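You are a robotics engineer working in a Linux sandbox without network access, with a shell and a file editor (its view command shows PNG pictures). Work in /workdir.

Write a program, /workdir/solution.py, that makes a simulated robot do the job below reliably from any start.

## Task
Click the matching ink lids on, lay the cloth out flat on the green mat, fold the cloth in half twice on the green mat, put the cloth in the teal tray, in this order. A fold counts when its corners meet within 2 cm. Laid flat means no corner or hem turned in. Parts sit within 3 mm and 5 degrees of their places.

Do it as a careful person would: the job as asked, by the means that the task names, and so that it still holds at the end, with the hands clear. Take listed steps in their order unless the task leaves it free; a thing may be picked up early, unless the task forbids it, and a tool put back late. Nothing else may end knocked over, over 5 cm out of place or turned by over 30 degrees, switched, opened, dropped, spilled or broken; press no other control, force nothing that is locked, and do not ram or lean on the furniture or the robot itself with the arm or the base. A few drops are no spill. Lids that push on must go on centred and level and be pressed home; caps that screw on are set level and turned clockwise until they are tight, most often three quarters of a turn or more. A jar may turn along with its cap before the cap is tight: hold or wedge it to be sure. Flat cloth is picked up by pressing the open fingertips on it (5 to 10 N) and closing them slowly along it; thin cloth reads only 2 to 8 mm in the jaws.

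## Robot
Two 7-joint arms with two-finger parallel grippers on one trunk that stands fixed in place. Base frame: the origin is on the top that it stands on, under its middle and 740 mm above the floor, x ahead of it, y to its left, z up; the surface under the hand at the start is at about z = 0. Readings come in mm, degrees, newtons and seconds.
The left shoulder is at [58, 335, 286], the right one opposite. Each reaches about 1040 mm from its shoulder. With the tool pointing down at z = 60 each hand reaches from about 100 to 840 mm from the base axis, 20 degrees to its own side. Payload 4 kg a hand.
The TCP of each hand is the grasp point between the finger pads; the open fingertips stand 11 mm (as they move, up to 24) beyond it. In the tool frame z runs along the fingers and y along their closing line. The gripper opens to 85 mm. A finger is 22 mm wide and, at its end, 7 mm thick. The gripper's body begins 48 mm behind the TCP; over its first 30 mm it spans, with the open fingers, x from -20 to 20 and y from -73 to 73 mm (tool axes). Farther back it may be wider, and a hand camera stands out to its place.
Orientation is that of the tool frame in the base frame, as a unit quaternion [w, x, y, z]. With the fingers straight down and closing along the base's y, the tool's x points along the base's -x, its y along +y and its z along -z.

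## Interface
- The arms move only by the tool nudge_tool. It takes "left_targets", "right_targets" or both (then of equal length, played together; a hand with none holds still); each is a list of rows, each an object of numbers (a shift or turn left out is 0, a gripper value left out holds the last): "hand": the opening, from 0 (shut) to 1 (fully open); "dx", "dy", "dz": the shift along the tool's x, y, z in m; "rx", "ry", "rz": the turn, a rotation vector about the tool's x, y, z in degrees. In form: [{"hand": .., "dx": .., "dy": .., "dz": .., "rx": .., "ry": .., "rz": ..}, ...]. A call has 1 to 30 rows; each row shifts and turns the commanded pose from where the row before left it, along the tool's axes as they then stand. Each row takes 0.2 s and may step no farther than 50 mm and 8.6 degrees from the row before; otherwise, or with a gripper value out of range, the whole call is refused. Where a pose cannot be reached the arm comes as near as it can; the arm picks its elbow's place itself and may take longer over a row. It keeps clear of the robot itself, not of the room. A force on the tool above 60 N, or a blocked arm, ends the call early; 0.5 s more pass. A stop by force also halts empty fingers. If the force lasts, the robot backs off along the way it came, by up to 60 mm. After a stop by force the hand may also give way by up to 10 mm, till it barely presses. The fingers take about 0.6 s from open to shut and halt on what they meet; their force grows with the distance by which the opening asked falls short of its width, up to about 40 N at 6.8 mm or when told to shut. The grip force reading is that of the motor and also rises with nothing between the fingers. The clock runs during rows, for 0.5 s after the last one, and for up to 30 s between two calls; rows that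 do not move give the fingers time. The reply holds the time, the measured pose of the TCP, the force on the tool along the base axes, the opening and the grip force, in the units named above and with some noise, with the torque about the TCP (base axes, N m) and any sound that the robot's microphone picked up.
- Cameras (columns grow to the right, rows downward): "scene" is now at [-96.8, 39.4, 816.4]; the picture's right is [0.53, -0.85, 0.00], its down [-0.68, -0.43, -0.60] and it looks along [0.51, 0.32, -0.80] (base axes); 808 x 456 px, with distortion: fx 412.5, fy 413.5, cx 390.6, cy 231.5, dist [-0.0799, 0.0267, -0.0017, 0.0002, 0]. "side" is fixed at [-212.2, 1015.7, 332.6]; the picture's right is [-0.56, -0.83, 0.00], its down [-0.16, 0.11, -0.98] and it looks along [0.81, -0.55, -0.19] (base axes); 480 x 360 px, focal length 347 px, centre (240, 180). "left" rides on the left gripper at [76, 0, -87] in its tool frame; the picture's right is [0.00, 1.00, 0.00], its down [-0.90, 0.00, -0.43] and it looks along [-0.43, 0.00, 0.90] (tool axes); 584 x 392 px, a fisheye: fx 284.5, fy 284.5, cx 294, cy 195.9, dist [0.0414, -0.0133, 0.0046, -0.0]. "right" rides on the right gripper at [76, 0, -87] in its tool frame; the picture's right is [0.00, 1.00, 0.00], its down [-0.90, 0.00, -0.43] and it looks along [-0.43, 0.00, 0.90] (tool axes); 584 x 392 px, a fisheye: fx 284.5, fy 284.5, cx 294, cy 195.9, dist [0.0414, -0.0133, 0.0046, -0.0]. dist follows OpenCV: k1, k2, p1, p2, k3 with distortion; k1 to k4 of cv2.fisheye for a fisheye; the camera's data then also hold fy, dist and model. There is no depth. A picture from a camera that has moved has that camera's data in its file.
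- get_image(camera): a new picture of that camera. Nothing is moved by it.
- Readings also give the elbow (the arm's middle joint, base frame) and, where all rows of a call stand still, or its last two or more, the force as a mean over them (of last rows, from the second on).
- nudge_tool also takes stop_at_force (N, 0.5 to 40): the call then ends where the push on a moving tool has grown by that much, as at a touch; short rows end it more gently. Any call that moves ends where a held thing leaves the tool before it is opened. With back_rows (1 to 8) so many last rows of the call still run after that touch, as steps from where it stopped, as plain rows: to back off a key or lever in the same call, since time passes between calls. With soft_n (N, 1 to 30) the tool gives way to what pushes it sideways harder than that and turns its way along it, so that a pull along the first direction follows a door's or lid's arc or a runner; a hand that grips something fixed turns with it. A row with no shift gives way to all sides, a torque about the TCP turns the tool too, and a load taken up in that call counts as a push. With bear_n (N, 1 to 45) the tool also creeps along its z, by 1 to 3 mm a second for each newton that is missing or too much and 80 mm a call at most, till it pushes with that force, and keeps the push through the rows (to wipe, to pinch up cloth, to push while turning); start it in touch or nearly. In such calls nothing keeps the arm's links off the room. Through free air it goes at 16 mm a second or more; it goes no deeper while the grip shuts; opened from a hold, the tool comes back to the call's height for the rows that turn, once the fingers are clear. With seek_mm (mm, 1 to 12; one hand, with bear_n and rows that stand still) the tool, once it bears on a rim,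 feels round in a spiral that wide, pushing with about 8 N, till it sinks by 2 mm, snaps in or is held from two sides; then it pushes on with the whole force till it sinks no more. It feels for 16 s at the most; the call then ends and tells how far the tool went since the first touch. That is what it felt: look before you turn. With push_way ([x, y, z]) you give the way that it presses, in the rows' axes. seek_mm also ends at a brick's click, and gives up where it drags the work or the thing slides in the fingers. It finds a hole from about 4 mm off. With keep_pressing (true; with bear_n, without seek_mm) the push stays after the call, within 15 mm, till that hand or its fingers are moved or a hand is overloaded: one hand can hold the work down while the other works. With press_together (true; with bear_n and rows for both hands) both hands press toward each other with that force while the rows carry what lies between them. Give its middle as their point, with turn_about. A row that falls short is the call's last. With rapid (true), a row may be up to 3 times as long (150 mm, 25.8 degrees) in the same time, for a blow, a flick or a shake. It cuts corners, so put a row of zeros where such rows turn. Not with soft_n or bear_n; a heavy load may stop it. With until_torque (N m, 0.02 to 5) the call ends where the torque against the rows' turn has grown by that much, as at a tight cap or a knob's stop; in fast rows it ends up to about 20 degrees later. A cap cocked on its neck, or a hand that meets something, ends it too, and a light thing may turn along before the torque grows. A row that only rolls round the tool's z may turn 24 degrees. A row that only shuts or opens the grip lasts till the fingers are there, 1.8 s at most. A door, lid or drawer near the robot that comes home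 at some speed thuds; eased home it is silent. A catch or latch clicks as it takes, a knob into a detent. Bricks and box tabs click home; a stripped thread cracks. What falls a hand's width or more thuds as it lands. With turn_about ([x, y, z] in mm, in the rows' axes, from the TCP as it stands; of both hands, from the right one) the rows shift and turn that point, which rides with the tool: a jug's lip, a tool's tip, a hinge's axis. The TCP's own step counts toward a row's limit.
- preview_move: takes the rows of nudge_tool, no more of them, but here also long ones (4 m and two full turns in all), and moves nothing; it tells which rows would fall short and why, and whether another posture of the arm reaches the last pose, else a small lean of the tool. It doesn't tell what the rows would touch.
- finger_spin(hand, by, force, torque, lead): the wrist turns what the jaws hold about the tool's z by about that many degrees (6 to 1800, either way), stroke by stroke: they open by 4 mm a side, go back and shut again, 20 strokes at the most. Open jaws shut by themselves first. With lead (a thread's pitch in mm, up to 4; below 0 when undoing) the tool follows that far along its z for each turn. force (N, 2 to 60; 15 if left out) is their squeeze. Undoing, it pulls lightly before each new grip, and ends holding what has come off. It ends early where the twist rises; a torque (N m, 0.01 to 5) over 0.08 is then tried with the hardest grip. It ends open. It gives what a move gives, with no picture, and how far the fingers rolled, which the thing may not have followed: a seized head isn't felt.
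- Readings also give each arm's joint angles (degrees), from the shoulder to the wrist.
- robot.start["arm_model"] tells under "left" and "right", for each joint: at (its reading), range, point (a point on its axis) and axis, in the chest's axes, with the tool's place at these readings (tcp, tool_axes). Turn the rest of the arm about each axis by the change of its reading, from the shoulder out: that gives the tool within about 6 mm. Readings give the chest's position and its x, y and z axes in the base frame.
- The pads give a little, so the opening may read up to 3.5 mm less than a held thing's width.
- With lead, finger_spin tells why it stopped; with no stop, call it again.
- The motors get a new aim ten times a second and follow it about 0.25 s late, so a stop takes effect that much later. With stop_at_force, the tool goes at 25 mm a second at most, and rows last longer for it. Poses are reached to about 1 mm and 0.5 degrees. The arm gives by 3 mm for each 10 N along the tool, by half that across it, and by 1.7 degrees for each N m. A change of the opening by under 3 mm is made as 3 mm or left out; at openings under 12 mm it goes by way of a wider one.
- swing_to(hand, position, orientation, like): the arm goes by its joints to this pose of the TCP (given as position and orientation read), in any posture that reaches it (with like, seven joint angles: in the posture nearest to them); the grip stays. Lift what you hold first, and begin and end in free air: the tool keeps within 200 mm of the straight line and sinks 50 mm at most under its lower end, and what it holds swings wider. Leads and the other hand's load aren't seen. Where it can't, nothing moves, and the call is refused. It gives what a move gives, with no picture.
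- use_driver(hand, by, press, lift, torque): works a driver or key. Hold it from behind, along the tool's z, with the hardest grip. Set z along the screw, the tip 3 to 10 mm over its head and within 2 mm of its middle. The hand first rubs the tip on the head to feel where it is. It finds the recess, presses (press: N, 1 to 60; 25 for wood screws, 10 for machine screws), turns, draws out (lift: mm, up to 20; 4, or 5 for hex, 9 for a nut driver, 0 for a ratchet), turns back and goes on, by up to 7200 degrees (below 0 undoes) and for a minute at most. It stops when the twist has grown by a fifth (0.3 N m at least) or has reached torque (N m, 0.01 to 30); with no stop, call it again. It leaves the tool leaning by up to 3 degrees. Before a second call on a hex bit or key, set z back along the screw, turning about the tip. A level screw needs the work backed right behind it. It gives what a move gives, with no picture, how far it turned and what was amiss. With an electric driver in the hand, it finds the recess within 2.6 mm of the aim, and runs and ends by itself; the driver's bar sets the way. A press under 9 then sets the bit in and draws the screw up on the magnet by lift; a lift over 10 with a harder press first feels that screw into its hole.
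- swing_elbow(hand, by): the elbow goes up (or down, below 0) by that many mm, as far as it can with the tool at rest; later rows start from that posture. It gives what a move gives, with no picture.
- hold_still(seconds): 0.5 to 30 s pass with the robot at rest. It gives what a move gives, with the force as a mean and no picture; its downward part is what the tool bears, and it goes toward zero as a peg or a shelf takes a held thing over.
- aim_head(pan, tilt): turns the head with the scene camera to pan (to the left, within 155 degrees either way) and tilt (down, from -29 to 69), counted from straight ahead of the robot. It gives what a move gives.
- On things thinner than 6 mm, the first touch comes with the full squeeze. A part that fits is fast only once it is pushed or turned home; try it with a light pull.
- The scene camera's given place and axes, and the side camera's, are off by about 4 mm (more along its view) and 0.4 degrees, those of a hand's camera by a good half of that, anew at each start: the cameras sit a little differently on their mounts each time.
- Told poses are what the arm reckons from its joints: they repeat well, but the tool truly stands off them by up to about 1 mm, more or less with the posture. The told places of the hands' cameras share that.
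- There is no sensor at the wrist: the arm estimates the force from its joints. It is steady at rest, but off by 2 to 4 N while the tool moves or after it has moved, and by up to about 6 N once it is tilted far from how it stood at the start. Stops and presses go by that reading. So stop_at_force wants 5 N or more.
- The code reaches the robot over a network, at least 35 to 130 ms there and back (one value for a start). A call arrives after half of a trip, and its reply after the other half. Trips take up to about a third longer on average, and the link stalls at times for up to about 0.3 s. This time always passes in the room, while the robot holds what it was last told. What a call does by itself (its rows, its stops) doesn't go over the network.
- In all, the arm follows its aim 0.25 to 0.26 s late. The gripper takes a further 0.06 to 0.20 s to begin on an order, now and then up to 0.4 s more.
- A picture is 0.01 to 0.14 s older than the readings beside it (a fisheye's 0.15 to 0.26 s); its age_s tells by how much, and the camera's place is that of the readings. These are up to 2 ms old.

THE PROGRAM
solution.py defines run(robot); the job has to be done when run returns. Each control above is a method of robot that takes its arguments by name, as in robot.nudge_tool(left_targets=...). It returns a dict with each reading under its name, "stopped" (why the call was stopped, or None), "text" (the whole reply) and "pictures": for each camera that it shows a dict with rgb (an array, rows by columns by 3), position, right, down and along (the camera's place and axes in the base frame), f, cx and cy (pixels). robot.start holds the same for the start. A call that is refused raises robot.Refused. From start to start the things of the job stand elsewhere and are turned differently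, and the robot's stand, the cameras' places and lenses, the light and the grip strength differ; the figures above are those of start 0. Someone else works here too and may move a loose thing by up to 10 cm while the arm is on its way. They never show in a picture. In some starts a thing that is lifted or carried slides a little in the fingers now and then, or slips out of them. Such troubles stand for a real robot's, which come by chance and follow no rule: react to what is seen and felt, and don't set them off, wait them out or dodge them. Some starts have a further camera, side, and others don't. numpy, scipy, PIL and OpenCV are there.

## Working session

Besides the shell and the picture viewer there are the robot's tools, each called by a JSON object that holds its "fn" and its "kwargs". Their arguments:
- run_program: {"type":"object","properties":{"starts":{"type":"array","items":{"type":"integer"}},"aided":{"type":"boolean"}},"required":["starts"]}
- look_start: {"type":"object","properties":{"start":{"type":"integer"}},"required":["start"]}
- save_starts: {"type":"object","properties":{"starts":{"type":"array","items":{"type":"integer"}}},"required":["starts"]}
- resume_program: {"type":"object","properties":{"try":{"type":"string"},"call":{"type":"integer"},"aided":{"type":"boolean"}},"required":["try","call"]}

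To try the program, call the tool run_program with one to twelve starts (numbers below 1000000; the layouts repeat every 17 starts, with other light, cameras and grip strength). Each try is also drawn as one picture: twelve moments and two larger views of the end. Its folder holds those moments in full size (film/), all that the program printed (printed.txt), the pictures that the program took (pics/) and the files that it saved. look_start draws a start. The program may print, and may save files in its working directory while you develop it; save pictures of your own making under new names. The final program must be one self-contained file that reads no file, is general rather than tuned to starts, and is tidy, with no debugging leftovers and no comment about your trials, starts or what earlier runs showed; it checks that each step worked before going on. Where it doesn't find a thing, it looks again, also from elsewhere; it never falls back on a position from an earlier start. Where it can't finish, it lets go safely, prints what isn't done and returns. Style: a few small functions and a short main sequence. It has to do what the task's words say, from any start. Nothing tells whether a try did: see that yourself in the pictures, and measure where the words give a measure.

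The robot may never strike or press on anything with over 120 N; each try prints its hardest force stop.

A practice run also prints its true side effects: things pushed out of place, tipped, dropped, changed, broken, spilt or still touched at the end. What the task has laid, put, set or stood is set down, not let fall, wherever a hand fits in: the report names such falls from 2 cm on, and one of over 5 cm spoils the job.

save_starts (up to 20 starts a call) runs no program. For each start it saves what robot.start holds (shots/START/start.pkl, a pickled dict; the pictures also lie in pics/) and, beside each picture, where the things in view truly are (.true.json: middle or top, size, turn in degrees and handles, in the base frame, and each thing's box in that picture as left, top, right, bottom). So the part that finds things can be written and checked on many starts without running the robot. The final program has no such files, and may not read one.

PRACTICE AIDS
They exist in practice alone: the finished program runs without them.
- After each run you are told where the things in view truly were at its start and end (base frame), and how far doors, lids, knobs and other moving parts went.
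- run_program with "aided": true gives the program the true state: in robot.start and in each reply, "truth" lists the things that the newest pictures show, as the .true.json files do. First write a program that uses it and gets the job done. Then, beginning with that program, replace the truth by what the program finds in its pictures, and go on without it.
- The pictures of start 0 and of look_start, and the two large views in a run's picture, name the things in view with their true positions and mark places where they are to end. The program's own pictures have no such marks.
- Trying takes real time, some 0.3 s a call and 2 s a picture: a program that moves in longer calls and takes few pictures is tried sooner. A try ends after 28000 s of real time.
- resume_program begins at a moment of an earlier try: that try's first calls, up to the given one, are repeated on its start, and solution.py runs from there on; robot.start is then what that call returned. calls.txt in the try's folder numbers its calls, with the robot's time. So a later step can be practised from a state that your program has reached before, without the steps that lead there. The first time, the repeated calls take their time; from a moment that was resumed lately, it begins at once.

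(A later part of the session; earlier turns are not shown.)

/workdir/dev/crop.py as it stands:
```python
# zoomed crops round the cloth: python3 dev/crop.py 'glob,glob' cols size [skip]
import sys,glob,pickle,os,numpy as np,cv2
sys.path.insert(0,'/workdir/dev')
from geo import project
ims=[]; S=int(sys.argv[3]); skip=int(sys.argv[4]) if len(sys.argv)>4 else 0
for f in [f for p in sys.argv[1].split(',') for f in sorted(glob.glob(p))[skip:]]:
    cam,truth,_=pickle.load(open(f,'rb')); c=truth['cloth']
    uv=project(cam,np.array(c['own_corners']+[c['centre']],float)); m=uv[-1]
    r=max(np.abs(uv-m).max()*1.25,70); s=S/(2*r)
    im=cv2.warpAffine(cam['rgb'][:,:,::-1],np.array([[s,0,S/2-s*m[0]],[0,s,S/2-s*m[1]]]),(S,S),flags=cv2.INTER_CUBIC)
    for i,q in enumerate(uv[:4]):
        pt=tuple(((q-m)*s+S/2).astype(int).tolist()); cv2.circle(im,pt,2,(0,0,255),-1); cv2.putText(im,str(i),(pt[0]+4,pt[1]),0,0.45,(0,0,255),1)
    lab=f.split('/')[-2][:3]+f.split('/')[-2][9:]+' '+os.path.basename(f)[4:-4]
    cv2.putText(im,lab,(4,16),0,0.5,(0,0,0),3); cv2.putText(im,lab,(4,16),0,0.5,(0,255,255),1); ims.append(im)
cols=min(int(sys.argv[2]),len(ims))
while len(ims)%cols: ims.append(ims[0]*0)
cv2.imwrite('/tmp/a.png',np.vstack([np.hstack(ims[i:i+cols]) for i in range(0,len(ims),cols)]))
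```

View /tmp/a.png

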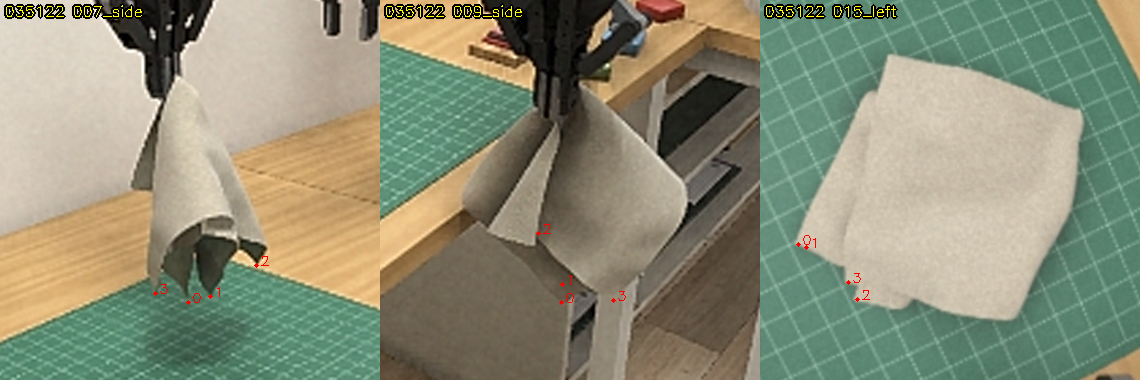

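```bash
cd /workdir; ls; ls dev; wc -l dev/*.py; cat dev/core.py
```

```text
dev
pics
runs
shots
solution.py
start0
colstat.py
core.py
crop.py
e1.py
e2.py
e3.py
e4.py
e5.py
e6.py
e7.py
e8.py
e8b.py
e9.py
geo.py
hand.py
last.sh
lastlooks.sh
lib.py
lids.py
padgeo.py
sheet.py
tlid.py
tmask.py
top.py
trim.py
vision.py
   28 dev/colstat.py
  173 dev/core.py
   17 dev/crop.py
   19 dev/e1.py
   41 dev/e2.py
   34 dev/e3.py
   43 dev/e4.py
   13 dev/e5.py
   35 dev/e6.py
   37 dev/e7.py
   36 dev/e8.py
   36 dev/e8b.py
   26 dev/e9.py
   19 dev/geo.py
  141 dev/hand.py
  135 dev/lib.py
  232 dev/lids.py
   22 dev/padgeo.py
   19 dev/sheet.py
   30 dev/tlid.py
   12 dev/tmask.py
   33 dev/top.py
   11 dev/trim.py
   87 dev/vision.py
 1279 total
import pickle  #DBG
import time  #DBG
from itertools import combinations, product

import cv2
import numpy as np
from scipy import ndimage, optimize
from scipy.spatial.transform import Rotation

_log = open('log.txt', 'w')  #DBG
def log(*a): _log.write(' '.join(str(np.round(v, 1).tolist() if isinstance(v, (np.ndarray, float)) else v) for v in a) + '\n'); _log.flush()  #DBG

L, R = 'left', 'right'
SHOULDER = {L: np.array([58., 335., 286.]), R: np.array([58., -335., 286.])}
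WRIST_BACK = 310            # from the TCP to the wrist, mm
REACH = (256, 720)          # usable distance of the wrist from the shoulder, mm
FINGERTIP = 24              # how far the shut fingertips stand beyond the TCP, mm


class Trouble(Exception):
    """A step did not go as it should."""


# ---------------------------------------------------------------- geometry

def unit(v):
    return np.asarray(v, float) / np.linalg.norm(v)


def way(degrees):
    return np.array([np.cos(np.radians(degrees)), np.sin(np.radians(degrees))])


def heading(v):
    return np.degrees(np.arctan2(v[1], v[0]))


def wrap(angle, period=360):
    return (angle + period / 2) % period - period / 2


def gap(a, b):
    return np.linalg.norm(np.subtract(a, b), axis=-1)


def attitude(yaw, tilt, roll=0.0):
    """Fingers down with the camera on the side yaw; tilt leans the fingertips to that side."""
    return Rotation.from_euler('ZYX', [yaw, -tilt, 180 + roll], degrees=True)


def pose(xy, z, yaw, tilt=0.0, beyond=FINGERTIP):
    """The pose (x, y, z, yaw, tilt, roll) whose point so far beyond the TCP lies at xy, z."""
    tcp = np.array([*xy, z]) - attitude(yaw, tilt).apply([0, 0, beyond])
    return np.array([*tcp, yaw, tilt, 0.0])


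def wrist(hand, p):
    """Where the wrist is in pose p, seen from the shoulder."""
    return p[:3] - attitude(*p[3:]).apply([0, 0, WRIST_BACK]) - SHOULDER[hand]


def reaches(hand, p):
    w = wrist(hand, p)
    return REACH[0] <= np.linalg.norm(w) <= REACH[1] and abs(wrap(p[3] - heading(w))) < 135


def unwound(hand, p):
    """The same pose, its yaw counted so that the last joint stays within its range."""
    outward = heading(wrist(hand, p))
    return np.array([*p[:3], outward + wrap(p[3] - outward), *p[4:]])


def kept_in_reach(hand, p):
    """Pose p, shifted level towards or away from the shoulder if the arm can't get there."""
    w = wrist(hand, p)
    span = np.clip(np.linalg.norm(w), REACH[0] - 2, REACH[1] + 6)
    level = unit(w[:2]) * np.sqrt(max(span ** 2 - w[2] ** 2, 1))
    return p + np.r_[level - w[:2], 0, 0, 0, 0]


def row(a, b, opening):
    """The row of nudge_tool that leads from pose a to pose b."""
    back = attitude(*a[3:]).inv()
    values = [*back.apply((b - a)[:3]) / 1000, *(back * attitude(*b[3:])).as_rotvec(degrees=True)]
    step = dict(zip(('dx', 'dy', 'dz', 'rx', 'ry', 'rz'), map(float, values)))
    return step if opening is None else {**step, 'hand': float(opening) / 85}


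# ---------------------------------------------------------------- the arms

class Arms:
    """The robot, with the poses that its hands were last told to take."""

    def __init__(self, robot):
        self.robot = robot
        self.reading = robot.start
        self.aim = {hand: self.pose(hand) for hand in SHOULDER}
        self.heard = ''
        self.n = 0  #DBG
        self.truth = {t['name']: t for t in robot.start.get('truth', [])}  #DBG
        self.rng = np.random.default_rng(int(abs(robot.start['left_position'][0] * 1000 + robot.start['right_position'][2] * 10 + robot.start['left_position'][1] * 77)))  #DBG

    def pose(self, hand):
        w, x, y, z = self.reading[hand + '_orientation']
        yaw, pitch, roll = Rotation.from_quat([x, y, z, w]).as_euler('ZYX', degrees=True)
        return unwound(hand, np.array([*self.reading[hand + '_position'], yaw, -pitch, wrap(roll - 180)]))

    def tip(self, hand):
        p = self.pose(hand)
        return p[:3] + attitude(*p[3:]).apply([0, 0, FINGERTIP])

    def opening(self, hand):
        return self.reading[hand + '_grip_width']

    def look(self, camera):
        reply = self.robot.get_image(camera=camera)  #DBG
        self.n += 1  #DBG
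        self.truth.update({t['name']: t for t in reply.get('truth', [])})  #DBG
        c = self.truth.get('cloth', {})  #DBG
        log(f'[{self.n}] picture {camera}', c.get('own_corners'), c.get('lies_open'), c.get('top_z'))  #DBG
        pickle.dump((reply['pictures'][camera], self.truth, {k: v for k, v in self.reading.items() if k not in ('pictures', 'truth', 'arm_model')}), open(f'look{self.n:03d}_{camera}.pkl', 'wb'))  #DBG
        return reply['pictures'][camera]  #DBG
        return self.robot.get_image(camera=camera)['pictures'][camera]

    def nudge(self, rows, **options):
        self.reading = self.robot.nudge_tool(**{hand + '_targets': rows[hand] for hand in rows}, **options)
        self.heard += ''.join(line for line in self.reading['text'].splitlines() if line.startswith('heard'))
        self.n += 1  #DBG
        r = self.reading  #DBG
        log(f"[{self.n}] t={r['time_s']}", *[f"{h[0]} n={len(rows[h])} p={np.round(self.pose(h), 1).tolist()} F={r[h + '_force']} w={r[h + '_grip_width']} gf={r[h + '_finger_force']}" for h in rows], [l[:170] for l in r['text'].split('\n') if not l.startswith(('left_', 'right_', 'left joints', 'right joints', 'time_s', 'chest', 'head'))] or '')  #DBG

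    def move(self, *stages, step=45.0, **options):
        """Pass through the stages, each {hand: pose or (pose, opening)}; true if the hands arrived."""
        rows = {hand: [] for hand in stages[0]}
        for stage in stages:
            goals = {hand: goal if isinstance(goal, tuple) else (goal, None) for hand, goal in stage.items()}
            for poses in self._path({hand: unwound(hand, p) for hand, (p, _) in goals.items()}, step):
                for hand, p in poses.items():
                    rows[hand].append(row(self.aim[hand], p, goals[hand][1]))
                    self.aim[hand] = p
        for first in range(0, len(rows[hand]), 30):
            self.nudge({hand: rows[hand][first:first + 30] for hand in rows}, **options)
            if self.reading['stopped']:
                break
        astray = [hand for hand in rows if self.reading['stopped'] or self._astray(hand)]
        for hand in astray:
            log('   resync', hand, self.pose(hand) - self.aim[hand])  #DBG
            self.aim[hand] = self.pose(hand)
        return not astray

    def go(self, hand, *goals, **options):
        return self.move(*({hand: goal} for goal in goals), **options)

    def ease(self, hand):
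        """Take the push off a hand that bears on something, leaving it where it is."""
        push = max(self.reading[hand + '_force'][2] - 3, 0)
        self.aim[hand] = self.pose(hand) - [0, 0, 0.3 * push, 0, 0, 0]
        self.go(hand, self.pose(hand))
        self.aim[hand] = self.pose(hand)

    def _astray(self, hand):
        give = 3 + 0.5 * np.linalg.norm(self.reading[hand + '_force'])
        return np.abs(self.pose(hand) - self.aim[hand]).max() > give

    def _path(self, goals, step):
        """Evenly spaced poses from the present aims to the goals, none too far from the one before."""
        for count in range(1, 400):
            path = [{hand: kept_in_reach(hand, self.aim[hand] + (goal - self.aim[hand]) * t)
                     for hand, goal in goals.items()} for t in np.linspace(0, 1, count + 1)[1:]]
            moves = np.diff([[self.aim[hand] for hand in goals]] + [list(p.values()) for p in path], axis=0)
            if np.linalg.norm(moves[..., :3], axis=-1).max() <= step and np.linalg.norm(moves[..., 3:], axis=-1).max() <= 8:
                return path
        raise Trouble('no way to that pose')
```

```bash
cd /workdir; cat dev/vision.py; cat dev/lids.py
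```

```text
# ---------------------------------------------------------------- seeing

HUES = {'red': (-28, 28, 0.28), 'green': (-143, -100, 0.12), 'blue': (115, 185, 0.12),
        'mat': (-178, -143, 0.2), 'wood': (-100, -32, 0.17)}   # from, to, least saturation


def project(picture, points):
    """The pixels at which a picture shows these points; NaN for those behind the camera."""
    rays = np.asarray(points, float) - picture['position']
    x, y, z = (rays @ np.asarray(picture[axis]) for axis in ('right', 'down', 'along'))
    k = list(picture.get('dist', [0] * 5))
    z = np.where(z > 1, z, np.nan)
    if picture.get('model') == 'fisheye':
        r = np.hypot(x, y) + 1e-9
        t = np.arctan2(r, z)
        scale = t * np.polyval([*k[3::-1], 1], t * t) / r
        u, v = x * scale, y * scale
    else:
        x, y = x / z, y / z
        r2 = np.where(x * x + y * y < 3, x * x + y * y, np.nan)
        scale = np.polyval([k[4], k[1], k[0], 1], r2)
        u = x * scale + 2 * k[2] * x * y + k[3] * (r2 + 2 * x * x)
        v = y * scale + 2 * k[3] * x * y + k[2] * (r2 + 2 * y * y)
    return picture['cx'] + picture['f'] * u, picture['cy'] + picture.get('fy', picture['f']) * v


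class View:
    """A picture redrawn as a map of the level plane at height z, round a centre."""

    def __init__(self, picture, centre, half, z, grain=1.0):
        self.eye, self.z, self.grain = np.asarray(picture['position'], float), z, grain
        self.origin = np.asarray(centre[:2], float) - half
        ticks = np.arange(0, 2 * half, grain)
        self.xy = self.origin + np.dstack(np.meshgrid(ticks, ticks))
        u, v = project(picture, np.dstack([self.xy, np.full(self.xy.shape[:2], z)]))
        u, v = (np.nan_to_num(c, nan=-9).astype(np.float32) for c in (u, v))
        rgb = cv2.GaussianBlur(picture['rgb'].astype(np.float32), (0, 0), 0.6)
        self.rgb = cv2.remap(rgb, u, v, cv2.INTER_LINEAR)
        self.seen = (u > 1) & (v > 1) & (u < rgb.shape[1] - 2) & (v < rgb.shape[0] - 2)
        if picture.get('model') == 'fisheye':
            du, dv = (u - picture['cx']) / picture['f'], (v - picture['cy']) / picture['f']
            self.seen &= (np.hypot(du, dv) < 1.03) & ((dv < 0.11) | ((abs(du) < 0.28) & (dv < 0.5)))
        r, self.light, b = np.moveaxis(np.log(self.rgb + 4), 2, 0)
        self.redness, self.blueness = r - self.light, b - self.light

    def coloured(self, name):
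        low, high, least = HUES[name]
        hue = np.degrees(np.arctan2(self.blueness, self.redness))
        return (self.seen & ((hue - low) % 360 < high - low) & (self.rgb.max(2) > 25)
                & (np.hypot(self.redness, self.blueness) > least))

    def disc(self, diameter):
        return cv2.getStructuringElement(cv2.MORPH_ELLIPSE, (int(diameter / self.grain) | 1,) * 2)

    def tidied(self, mask, bridge, least):
        """The mask without gaps under bridge mm and without parts thinner than least mm."""
        mask = cv2.morphologyEx(mask.astype(np.uint8), cv2.MORPH_CLOSE, self.disc(bridge))
        return cv2.morphologyEx(mask, cv2.MORPH_OPEN, self.disc(least)) > 0

    def blobs(self, mask, smallest, largest):
        """The connected parts of a mask whose area in square mm is in the range, large ones first."""
        labels, count = ndimage.label(mask)
        areas = np.bincount(labels.ravel(), minlength=count + 1) * self.grain ** 2
        return [labels == i for i in np.argsort(-areas) if i and smallest <= areas[i] <= largest]

    def at(self, mask, xy):
        """The values of a map at these places."""
        col, line = np.moveaxis((np.asarray(xy) - self.origin) / self.grain, -1, 0)
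        return ndimage.map_coordinates(mask.astype(np.float32), [np.atleast_1d(line), np.atleast_1d(col)], order=1)

    def drawn(self, xy, z):
        """Where the map shows a point that is at height z."""
        return self.eye[:2] + (xy - self.eye[:2]) * (self.eye[2] - self.z) / (self.eye[2] - z)

    def inside(self, points):
        """How far each place of the map lies within the hull of the points, in mm."""
        hull = cv2.convexHull(np.float32(points))[:, 0]
        sides = np.roll(hull, -1, 0) - hull
        inward = sides[:, ::-1] * [-1, 1] / (np.linalg.norm(sides, axis=1, keepdims=True) + 1e-9)
        return (self.xy @ inward.T - (hull * inward).sum(1)).min(2)


def rectangle(centre, yaw, length, width):
    return np.array([centre + a * length / 2 * way(yaw) + b * width / 2 * way(yaw + 90)
                     for a, b in ((1, 1), (-1, 1), (-1, -1), (1, -1))])


# ---------------------------------------------------------------- the ink lids

COLOURS = ('red', 'green', 'blue')
LID = ((39, 0), (39, 16))                    # outlines as squares: side and height, mm
PAD = ((39, 10), (39, 17), (29, 25.5))
LID_ON_PAD = ((39, 10), (39, 33))
PAD_PITCH = 65
PAD_RISE = 17                                # a seated lid is this much higher than a lying one


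class Ink:
    """The places of the pads and of the loose lids, by colour."""

    def __init__(self, pads, lids):
        self.pads, self.lids = pads, lids
        first, last = max(combinations(pads.values(), 2), key=lambda ends: gap(*ends))
        self.middle, self.yaw = (first + last) / 2, heading(last - first)

    def from_block(self, points):
        """How far points lie outside the block, in mm; below 0 on it."""
        over = np.abs((points - self.middle) @ np.array([way(self.yaw), way(self.yaw + 90)]).T) - (95, 28)
        return over.max(-1)

    def room(self, points, colour):
        """How near the points come to the block or to a lid of another colour."""
        others = [gap(points, xy).min() - 24 for c, xy in self.lids.items() if c != colour]
        return min([self.from_block(points).min(), *others])


def colour_spots(view, colour):
    """The middle of each patch of an ink colour, and how clearly it shows the dark rim of a pad."""
    lines = cv2.morphologyEx(np.log(view.rgb.max(2) + 4), cv2.MORPH_BLACKHAT, view.disc(11))
    patches = view.blobs(view.tidied(view.tidied(view.coloured(colour), 1, 3), 7, 13), 450, 4200)
    inner = lambda middle: gap(view.xy, middle) < 17
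    middles = [view.xy[patch].mean(0) for patch in patches]
    return [(middle, np.percentile(lines[inner(middle)], 92)) for middle in middles]


def row_misfit(spots):
    """How far three spots are from being the row of pads, in mm."""
    first, middle, last = min(((a, b, c) for i in range(3) for a, b, c in [np.roll(spots, i, 0)]),
                              key=lambda r: gap((r[0] + r[2]) / 2, r[1]))
    return gap((first + last) / 2, middle) + abs(gap(first, last) - 2 * PAD_PITCH) / 2


def ink_things(picture):
    """The pads and lids that a picture shows, or None if it doesn't show the row of pads."""
    view = View(picture, (450, 350), 400, 17, 1.5)
    spots = [colour_spots(view, colour) for colour in COLOURS]
    cost = lambda three: row_misfit([s[0] for s in three]) - 10 * min(sum(s[1] for s in three), 1)
    pads = min(product(*spots), key=cost, default=None)
    if pads is None or row_misfit([s[0] for s in pads]) > 14:
        return None
    lids = {colour: min((s for s in found if s is not pad), key=lambda s: gap(s[0], pad[0]))[0]
            for colour, found, pad in zip(COLOURS, spots, pads) if len(found) > 1}
    return Ink({colour: pad[0] for colour, pad in zip(COLOURS, pads)}, lids)


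def fit_square(picture, colour, near, shape):
    """Place and yaw of the thing of this colour and shape that a close picture shows near a place."""
    view = View(picture, near, 60, shape[-1][1], 1.0)
    patches = view.blobs(view.tidied(view.coloured(colour), 7, 9), 500, 4200)
    if not patches:
        return None
    patch = view.inside(view.xy[min(patches, key=lambda p: gap(view.xy[p].mean(0), near))]) > -0.5
    other = np.any([view.coloured(name) for name in HUES if name != colour], 0)
    votes = patch * 1.0 - (other & ~patch) - 0.15 * ~patch

    def cover(p):
        corners = [view.drawn(rectangle(p[:2], p[2], side, side), z) for side, z in shape]
        return np.clip(view.inside(np.vstack(corners)) / 1.5 + 0.5, 0, 1)

    loss = lambda p: -(cover(p) * votes).sum()
    start = min((np.r_[view.xy[patch].mean(0), yaw] for yaw in range(0, 90, 10)), key=loss)
    best = optimize.minimize(loss, start, method='Nelder-Mead', options={
        'initial_simplex': start + np.vstack([np.zeros(3), np.diag([3, 3, 6])]), 'xatol': 0.1, 'fatol': 0.2}).x
    covered = cover(best) > 0.5
    fit_square.q = ((covered & patch).sum() / covered.sum(), (covered & patch).sum() / patch.sum(), view.seen[covered].mean())  #DBG
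    log('   fit', colour, best, np.round(fit_square.q, 2).tolist())  #DBG
    whole = view.seen[covered].mean() > 0.97 and (covered & patch).sum() > 0.5 * covered.sum()
    return (best[:2], best[2]) if whole else None


def find_ink(arms, colour=None):
    """Look for the pads, and for the lid of a colour, from one place after another."""
    found = None
    for xy, z, yaw in (((450, 420), 260, 20), ((470, 300), 280, -10), ((400, 480), 230, 50)):
        arms.go(L, raised(arms.aim[L], 130), pose(xy, z, yaw))
        for camera in ('scene', L):
            ink = ink_things(arms.look(camera))
            log('   ink', ink and (np.round(list(ink.pads.values())).tolist(), {c: np.round(v).tolist() for c, v in ink.lids.items()}))  #DBG
            if ink and colour in (None, *ink.lids):
                return ink
            found = ink or found
    if not found:
        raise Trouble('the ink pads cannot be found')
    return found


def raised(p, z):
    return np.array([*p[:2], max(p[2], z), *p[3:]])


def lid_pose(xy, rise, yaw, tilt):
    """The pose of a hand that holds a lid whose foot is at the height rise."""
    return pose(xy, rise + 10 + 11 * abs(np.sin(np.radians(tilt))), yaw, tilt, beyond=15)


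def lid_grasp(ink, colour, xy, yaws):
    """The yaw at the lid, the yaw at its pad and the tilt for both: in reach, with room for the fingers."""
    options = []
    for yaw, pad_yaw in product(yaws, (ink.yaw, ink.yaw + 180)):
        fingers = np.vstack([rectangle(xy + side * way(yaw + 90), yaw, 22, 9) for side in (-31, 31)])
        tilt = next((t for t in range(0, -36, -1) if reaches(L, lid_pose(xy, 0, yaw, t))
                     and reaches(L, lid_pose(ink.pads[colour], PAD_RISE, pad_yaw, t))), None)
        if tilt is not None:
            tight = max(0, 5 - ink.room(fingers, colour))
            options.append((3 * tight - tilt + 0.05 * (abs(wrap(yaw - 20)) + abs(wrap(pad_yaw - 20))), yaw, pad_yaw, tilt))
    if not options:
        raise Trouble(f'the {colour} lid lies out of reach')
    return min(options)[1:]


def close_look(arms, colour, shape, xy, yaw, tilt):
    """Hover short of a place and fit the square thing there, from a second spot if need be."""
    for back, aside in ((42, 0), (30, 20), (55, -20)):
        if not arms.go(L, lid_pose(xy - back * way(yaw) + aside * way(yaw + 90), 45, yaw, tilt)):
            raise Trouble(f'the hand was stopped near the {colour} lid or pad')
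        found = fit_square(arms.look(L), colour, xy, shape)
        if found:
            return found
    raise Trouble(f'the {colour} lid or pad is no longer where it was')


def pick_lid(arms, ink, colour):
    """Take the lid by two sides; returns the yaw and tilt with which it goes on its pad."""
    xy = ink.lids.get(colour, ink.pads[colour])
    rise = 20 if ink.from_block(xy) < -5 else 0
    shape = [(side, z + rise) for side, z in LID]
    yaw, _, tilt = lid_grasp(ink, colour, xy, [heading(xy - SHOULDER[L][:2])])
    arms.go(L, (lid_pose(xy, 90, yaw, tilt), 52))
    for _ in range(4):
        seen, turn = close_look(arms, colour, shape, xy, yaw, tilt)
        better, pad_yaw, tilt = lid_grasp(ink, colour, seen, turn + 90 * np.arange(4))
        steady = gap(seen, xy) < 8 and abs(wrap(better - yaw)) < 8
        xy, yaw = seen, better
        if steady:
            break
    arms.go(L, lid_pose(xy, rise + 24, yaw, tilt))
    if not arms.go(L, lid_pose(xy, rise, yaw, tilt), step=5, stop_at_force=9):
        arms.go(L, arms.aim[L] + [0, 0, 2, 0, 0, 0])
    arms.go(L, (arms.aim[L], 0))
    if not holds_lid(arms):
        raise Trouble(f'the {colour} lid was missed')
    return pad_yaw, tilt


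def holds_lid(arms):
    return 35 < arms.opening(L) < 43


def carry_lid(arms, xy, yaw, tilt):
    """Carry the lid low, just clear of the other things."""
    above = lid_pose(xy, 45, yaw, tilt)
    arms.go(L, raised(arms.aim[L], above[2]), above, step=30)
    if not holds_lid(arms):
        raise Trouble('a lid slipped from the fingers')


def press_lid(arms, xy, yaw, tilt):
    """Lower the lid onto its pad, feel for the fit and press; true if it clicked home."""
    arms.go(L, lid_pose(xy, 38, yaw, tilt), lid_pose(xy, PAD_RISE + 13, yaw, tilt), step=15)
    arms.heard = ''
    arms.go(L, lid_pose(xy, PAD_RISE - 3, yaw, tilt), step=2, stop_at_force=6)
    downward = attitude(yaw, tilt).inv().apply([0, 0, -1]).tolist()
    entered = lambda: arms.pose(L)[2] < lid_pose(xy, PAD_RISE + 5, yaw, tilt)[2]
    plain, seek = {}, {'seek_mm': 6}
    for manner in (plain, seek, plain) if entered() or 'snap' in arms.heard else (seek, plain):
        arms.nudge({L: [{}] * 8}, bear_n=20, push_way=downward, **manner)
        arms.ease(L)
        if 'snap' in arms.heard:
            return True
    return False


def set_lid_aside(arms, ink, colour, yaw, tilt):
    """Put the lid down on a free spot beside the block, where it settles level."""
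    spots = [ink.middle + a * way(ink.yaw) + b * way(ink.yaw + 90) for a in (0, -50, 50) for b in (-75, 75)]
    spot = max(spots, key=lambda xy: (reaches(L, lid_pose(xy, 0, yaw, tilt)), wrap(heading(xy - ink.middle) - 45) > 0,
                                      ink.room(xy[None], colour)))
    carry_lid(arms, spot, yaw, tilt)
    arms.go(L, lid_pose(spot, 0, yaw, tilt), step=5, stop_at_force=6)


def put_lid_on(arms, colour):
    ink = find_ink(arms, colour)
    yaw, tilt = pick_lid(arms, ink, colour)
    pad = ink.pads[colour]
    try:
        for _ in range(2):
            carry_lid(arms, pad - 42 * way(yaw), yaw, tilt)
            pad, turn = close_look(arms, colour, PAD, pad, yaw, tilt)
            yaw += wrap(turn - yaw, 90)
            if holds_lid(arms) and press_lid(arms, pad, yaw, tilt):
                return
        raise Trouble(f'the {colour} lid did not click')
    except Trouble:
        if holds_lid(arms):
            set_lid_aside(arms, ink, colour, yaw, tilt)
        raise


def let_go_of_lid(arms):
    arms.go(L, (arms.aim[L], 54))
    arms.go(L, raised(arms.aim[L], 100))


def put_lids_on(arms):
    for colour in COLOURS:
        for tries_left in range(5, -1, -1):
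            try:
                put_lid_on(arms, colour)
                break
            except Trouble as trouble:
                log('TROUBLE', trouble)  #DBG
                if not tries_left:
                    raise
            finally:
                let_go_of_lid(arms)
    return find_ink(arms)
```

```bash
cd /workdir; cat dev/hand.py; cat dev/e8.py; cat dev/e7.py; cat dev/last.sh
```

```text
# ---------------------------------------------------------------- handling cloth

def over(hand, xy, z, yaw, tilt=None):
    """The pose with the shut fingertips' lowest edge at xy, z, leaning no more than the reach asks."""
    for lean in [tilt] if tilt is not None else sorted(range(-30, 80), key=abs):
        p = pose(xy, z + 11 * abs(np.sin(np.radians(lean))), yaw, lean)
        if reaches(hand, p):
            break
    return p


def sink(opening):
    """How much higher the fingertips stand when open than when shut."""
    return 13 * (opening / 85) ** 2.4


def pinch(arms, spots, opening=50, floor=2.0, press=2.0):
    """Press the open fingertips on the cloth and close them along it; spots is {hand: (xy, yaw)}."""
    tilts = {hand: over(hand, xy, floor - 8, yaw)[4] for hand, (xy, yaw) in spots.items()}
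    at = lambda z, w: {hand: (over(hand, xy, z, yaw, tilts[hand]), w) for hand, (xy, yaw) in spots.items()}
    arms.move(at(floor + 50, opening))
    arms.move(at(floor + 12, opening), at(floor - press - sink(opening), opening), step=25)
    arms.move(*(at(floor - press - sink(w), w) for w in [*np.arange(opening - 5, 13, -5), 0, 0]))
    return [arms.opening(hand) for hand in spots]


def overview(arms, c, z=250):
    yaw = heading(c - SHOULDER[L][:2])
    arms.go(L, (np.array([*(c - 95 * way(yaw)), z, yaw, 20, 0]), 85))
    return arms.look(L)


def corners(arms):
    return np.array(arms.truth['cloth']['own_corners'])[:, :2]


def drag(arms, hand, start, end, yaw=None, force=5, floor=3.0, opening=0):
    yaw = heading(start - SHOULDER[hand][:2]) if yaw is None else yaw
    tilt = max(over(hand, xy, floor - 6, yaw)[4] for xy in (start, end))
    at = lambda xy, z: (over(hand, xy, z - sink(opening), yaw, tilt), opening)
    arms.go(hand, at(start, 50))
    arms.go(hand, at(start, 10), at(start, floor - 0.3 * force), step=15)
    arms.go(hand, at(end, floor - 0.3 * force), step=8)
    arms.go(hand, at(end, 50))


def leaning(hand, xy, z, yaw, opening=0, lean=None):
    """The pose with the lowest fingertip edge at z, leaning away from the shoulder as the reach asks."""
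    outward = way(heading(np.subtract(xy, SHOULDER[hand][:2])) - 90)
    for angle in [lean] if lean is not None else range(0, 80):
        turn = Rotation.from_rotvec([*outward * angle, 0], degrees=True) * attitude(yaw, 0)
        low = np.abs(turn.as_matrix()[2, :2]) @ (11, opening / 2 + 4)
        y, pitch, roll = turn.as_euler('ZYX', degrees=True)
        p = np.array([*(np.array([*xy, z + low]) - turn.apply([0, 0, FINGERTIP - sink(opening)])), y, -pitch, wrap(roll - 180)])
        if np.linalg.norm(wrist(hand, p)) <= REACH[1]:
            break
    return p


def turn_over(arms, corner, out0, target, out1, bite=38, short=50, sweep=40, height=None, floor=2.0, top=8, looks=False):
    """out0, out1: headings in which the corner points at first and at last."""
    start = corner - (bite - 25) * way(out0)
    end = target - short * way(out1)
    turn = wrap(out1 + 180 - out0)
    radial = heading((start + end) / 2 - SHOULDER[L][:2])
    yaw = min((out0 + 90, out0 - 90), key=lambda y: abs(wrap(y + turn / 2 - radial)))
    arms.go(L, over(L, start, 90, yaw))
    log('GRIP', pinch(arms, {L: (start, yaw)}, floor=floor))
    if looks: arms.look(L)
    height = height or 0.36 * gap(start, end)
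    arc = [leaning(L, start + (end - start) * (1 - np.cos(t)) / 2, top + height * np.sin(t), yaw + turn * t / np.pi) for t in np.linspace(0, np.pi, 17)]
    arms.go(L, *arc)
    if looks: arms.look(L)
    at = lambda d, z, w: (leaning(L, end + d * way(out1), z, yaw + turn, w), w)
    arms.go(L, at(10, top, 20))
    if looks: arms.look(L)
    arms.go(L, at(15 + sweep, top, 30), step=10)
    if looks: arms.look(L)
    arms.go(L, at(15 + sweep, 60, 30))


def fold_hem(arms, P, yaw, n, length, short=60, sweep=38, top=8, brush=10, height=None):
    """The hands hold a hem at P; fold it over along n to the point so far away."""
    span = length - short
    height = height or 0.4 * span
    at = lambda d, z, w=0: {h: (over(h, P[h] + d * n, z - sink(w), yaw) if abs(wrap(yaw - heading(P[h] - SHOULDER[h][:2]))) < 50 else leaning(h, P[h] + d * n, z, yaw, w), w) for h in P}
    arms.move(*(at(span * (1 - np.cos(t)) / 2, top + height * np.sin(t)) for t in np.linspace(0, np.pi, 17)[1:]))
    arms.move(at(span + 10, brush, 20))
    arms.move(at(span + 15 + sweep, brush, 30), step=10)
    arms.move(at(span + 15 + sweep, 70, 30))


def carry(hand, xy, z, yaw, opening=0):
    if abs(wrap(yaw - heading(xy - SHOULDER[hand][:2]))) < 50:
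        return over(hand, xy, z - sink(opening), yaw), opening
    return leaning(hand, xy, z, yaw, opening), opening


def hang_and_lay(arms, P, yaw, n, drop, end, top=8, side=False):
    """The hands hold the cloth at P; lift it clear and lay it along n, ending so far on."""
    at = lambda d, z, w=0: {h: carry(h, P[h] + d * n, z, yaw, w) for h in P}
    begin = end - drop - 25
    arms.move(at(0, 60), at(begin, drop + 30), step=30)
    if side: arms.look('side')
    arms.move(at(begin + 10, drop), at(end - 40, 30), at(end, top), step=20)
    arms.move(at(end, top, 40))
    arms.move(at(end + 10, 70, 40))


def edge_pinch(arms, spots, opening=50, floor=2.0, press=2.0):
    """spots is {hand: (xy of the inner finger's face, heading towards the hem, yaw)}; that finger stands still."""
    tilts = {h: over(h, xy + opening / 2 * way(out), floor - 8, yaw)[4] for h, (xy, out, yaw) in spots.items()}
    at = lambda z, w: {h: (over(h, xy + w / 2 * way(out), z, yaw, tilts[h]), w) for h, (xy, out, yaw) in spots.items()}
    arms.move(at(floor + 50, opening))
    arms.move(at(floor + 12, opening), at(floor - press - sink(opening), opening), step=25)
    arms.move(*(at(floor - press - sink(w), w) for w in [*np.arange(opening - 5, 13, -5), 0, 0]))
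    return [arms.opening(hand) for hand in spots]


def rolled(tip, out, yaw, roll, opening, inner=True, tilt=0):
    """Pose with a fingertip's face (or the middle) at tip; the finger on the side out is lower by the roll."""
    u = np.r_[way(out), 0]
    turn = Rotation.from_rotvec(np.cross([0, 0, 1], u) * roll, degrees=True)
    middle = np.asarray(tip, float) + (turn.apply(u) * opening / 2 if inner else 0) + [0, 0, 11 * abs(np.sin(np.radians(tilt)))]
    r = turn * attitude(yaw, tilt)
    y, pitch, rl = r.as_euler('ZYX', degrees=True)
    return np.array([*(middle - r.apply([0, 0, FINGERTIP - sink(opening)])), y, -pitch, wrap(rl - 180)]), opening


def hem_pinch(arms, xy, out, yaw, opening=52, floor=4.0, press=3.0, drop=2.5):
    pose_at = lambda z, w, tilt: rolled([*xy, z], out, yaw, min(np.degrees(drop / (w + 7)), 8), w, tilt=tilt)
    tilt = next(t for t in sorted(range(-60, 60), key=abs) if all(reaches(L, pose_at(0, w, t)[0]) for w in (0, opening)))
    at = lambda z, w: pose_at(z, w, tilt)
    log('tilt', tilt)
    arms.go(L, at(floor + 50, opening))
    arms.go(L, at(floor + 12, opening), at(floor - press, opening), step=25)
    arms.go(L, *(at(floor - press, w) for w in [*np.arange(opening - 5, 13, -5), 0, 0]))
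    log('GRIP', arms.opening(L))
    return tilt

M = np.array([641., 535.]); T = np.array([822., 819.])
A = lambda a, bb: M + a * way(45) + bb * way(135)

def run(robot):
    b = Arms(robot)
    b.look(L)
    k = corners(b)
    hem0, hem1 = (k[1] + k[2]) / 2, (k[0] + k[3]) / 2
    e = unit(hem1 - hem0); n = np.array([-e[1], e[0]])
    mid = (hem0 + hem1) / 2
    yaw = heading(e) - 90
    C = mid - CREASE * n
    b.go(L, over(L, C, 100, yaw))
    log('GRIP', pinch(b, {L: (C, yaw)}, W1, floor=3))
    at = lambda d, s, z, w=0: carry(L, C + d * e + s * n, z, yaw, w)
    s = 0
    for lift, pull, down, w, shift in WALK:
        s += pull
        b.go(L, at(0, s, lift), step=15)
        b.go(L, at(0, s, lift, w))
        s += shift
        b.go(L, at(0, s, down, w), step=10)
        b.go(L, at(0, s, down, 0), at(0, s, down, 0))
        log('GRIP', b.opening(L))
        b.look('side')
    b.go(L, at(0, s, 80), at(0, s, 185), step=30)
    b.look('side')
    at = lambda bb, z, w=0: carry(L, A(0, bb), z, 45, w)
    b.go(L, at(270, 185), at(270, 95), step=30)
    b.look('side')
    b.go(L, at(180, 90), at(60, 50), at(-50, 12), step=20)
    b.go(L, at(-50, 12, 30))
    b.go(L, at(-90, 14, 30), step=10)
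    b.go(L, at(-90, 70, 30))
    overview(b, M)

M = np.array([641., 535.]); T = np.array([822., 819.])
A = lambda a, bb: M + a * way(45) + bb * way(135)

def run(robot):
    b = Arms(robot)
    b.look(L)
    hem0, hem1 = np.array([524., 437.]), np.array([719., 633.])
    e = unit(hem1 - hem0); n = np.array([-e[1], e[0]])
    mid = (hem0 + hem1) / 2
    yaw = heading(e) - 90
    P = {L: mid - 75 * n}
    b.go(L, over(L, P[L], 100, yaw))
    log('GRIP', pinch(b, {L: (P[L], yaw)}, W2, floor=HOVER, press=0))
    b.look(L)
    at = lambda d, z, w=0: carry(L, P[L] + d * e, z, yaw, w)
    b.go(L, at(0, 60), at(-100, 160), step=30)
    b.look('side')
    b.go(L, at(-110, 135), at(-50, 105), at(20, 45), at(40, 12), step=20)
    b.go(L, at(40, 12, 40))
    b.go(L, at(45, 70, 40))
    overview(b, M)
    k = corners(b)
    crease = P[L] + (40 + 12) * e
    Q = crease - BITE * e
    b.go(L, over(L, Q, 100, yaw))
    log('GRIP', edge_pinch(b, {L: (Q, heading(e), yaw)}, BITE + 20))
    b.look(L)
    b.go(L, carry(L, Q, 60, yaw), carry(L, Q - 30 * e, 180, yaw), step=30)
    b.look('side')
    u = way(45)
    b.go(L, carry(L, T - 100 * u, 190, 45), carry(L, T + 85 * u, 170, 135), step=30)
    b.look('side')
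    b.go(L, carry(L, T + 85 * u, 135, 135), carry(L, T + 25 * u, 110, 135), carry(L, T - 45 * u, 50, 135), carry(L, T - 62 * u, 16, 135), step=20)
    b.go(L, carry(L, T - 62 * u, 16, 135, 30))
    b.go(L, carry(L, T - 62 * u, 100, 135, 30))
    b.go(L, pose((760, 660), 260, 40, 35)); b.look(L)
cd /workdir; d=$(ls -d runs/* | tail -1); grep "picture\|GRIP" $d/log.txt | cut -c1-200; python3 dev/crop.py "$d/look*" ${1:-4} ${2:-380} ${3:-1}; date
```

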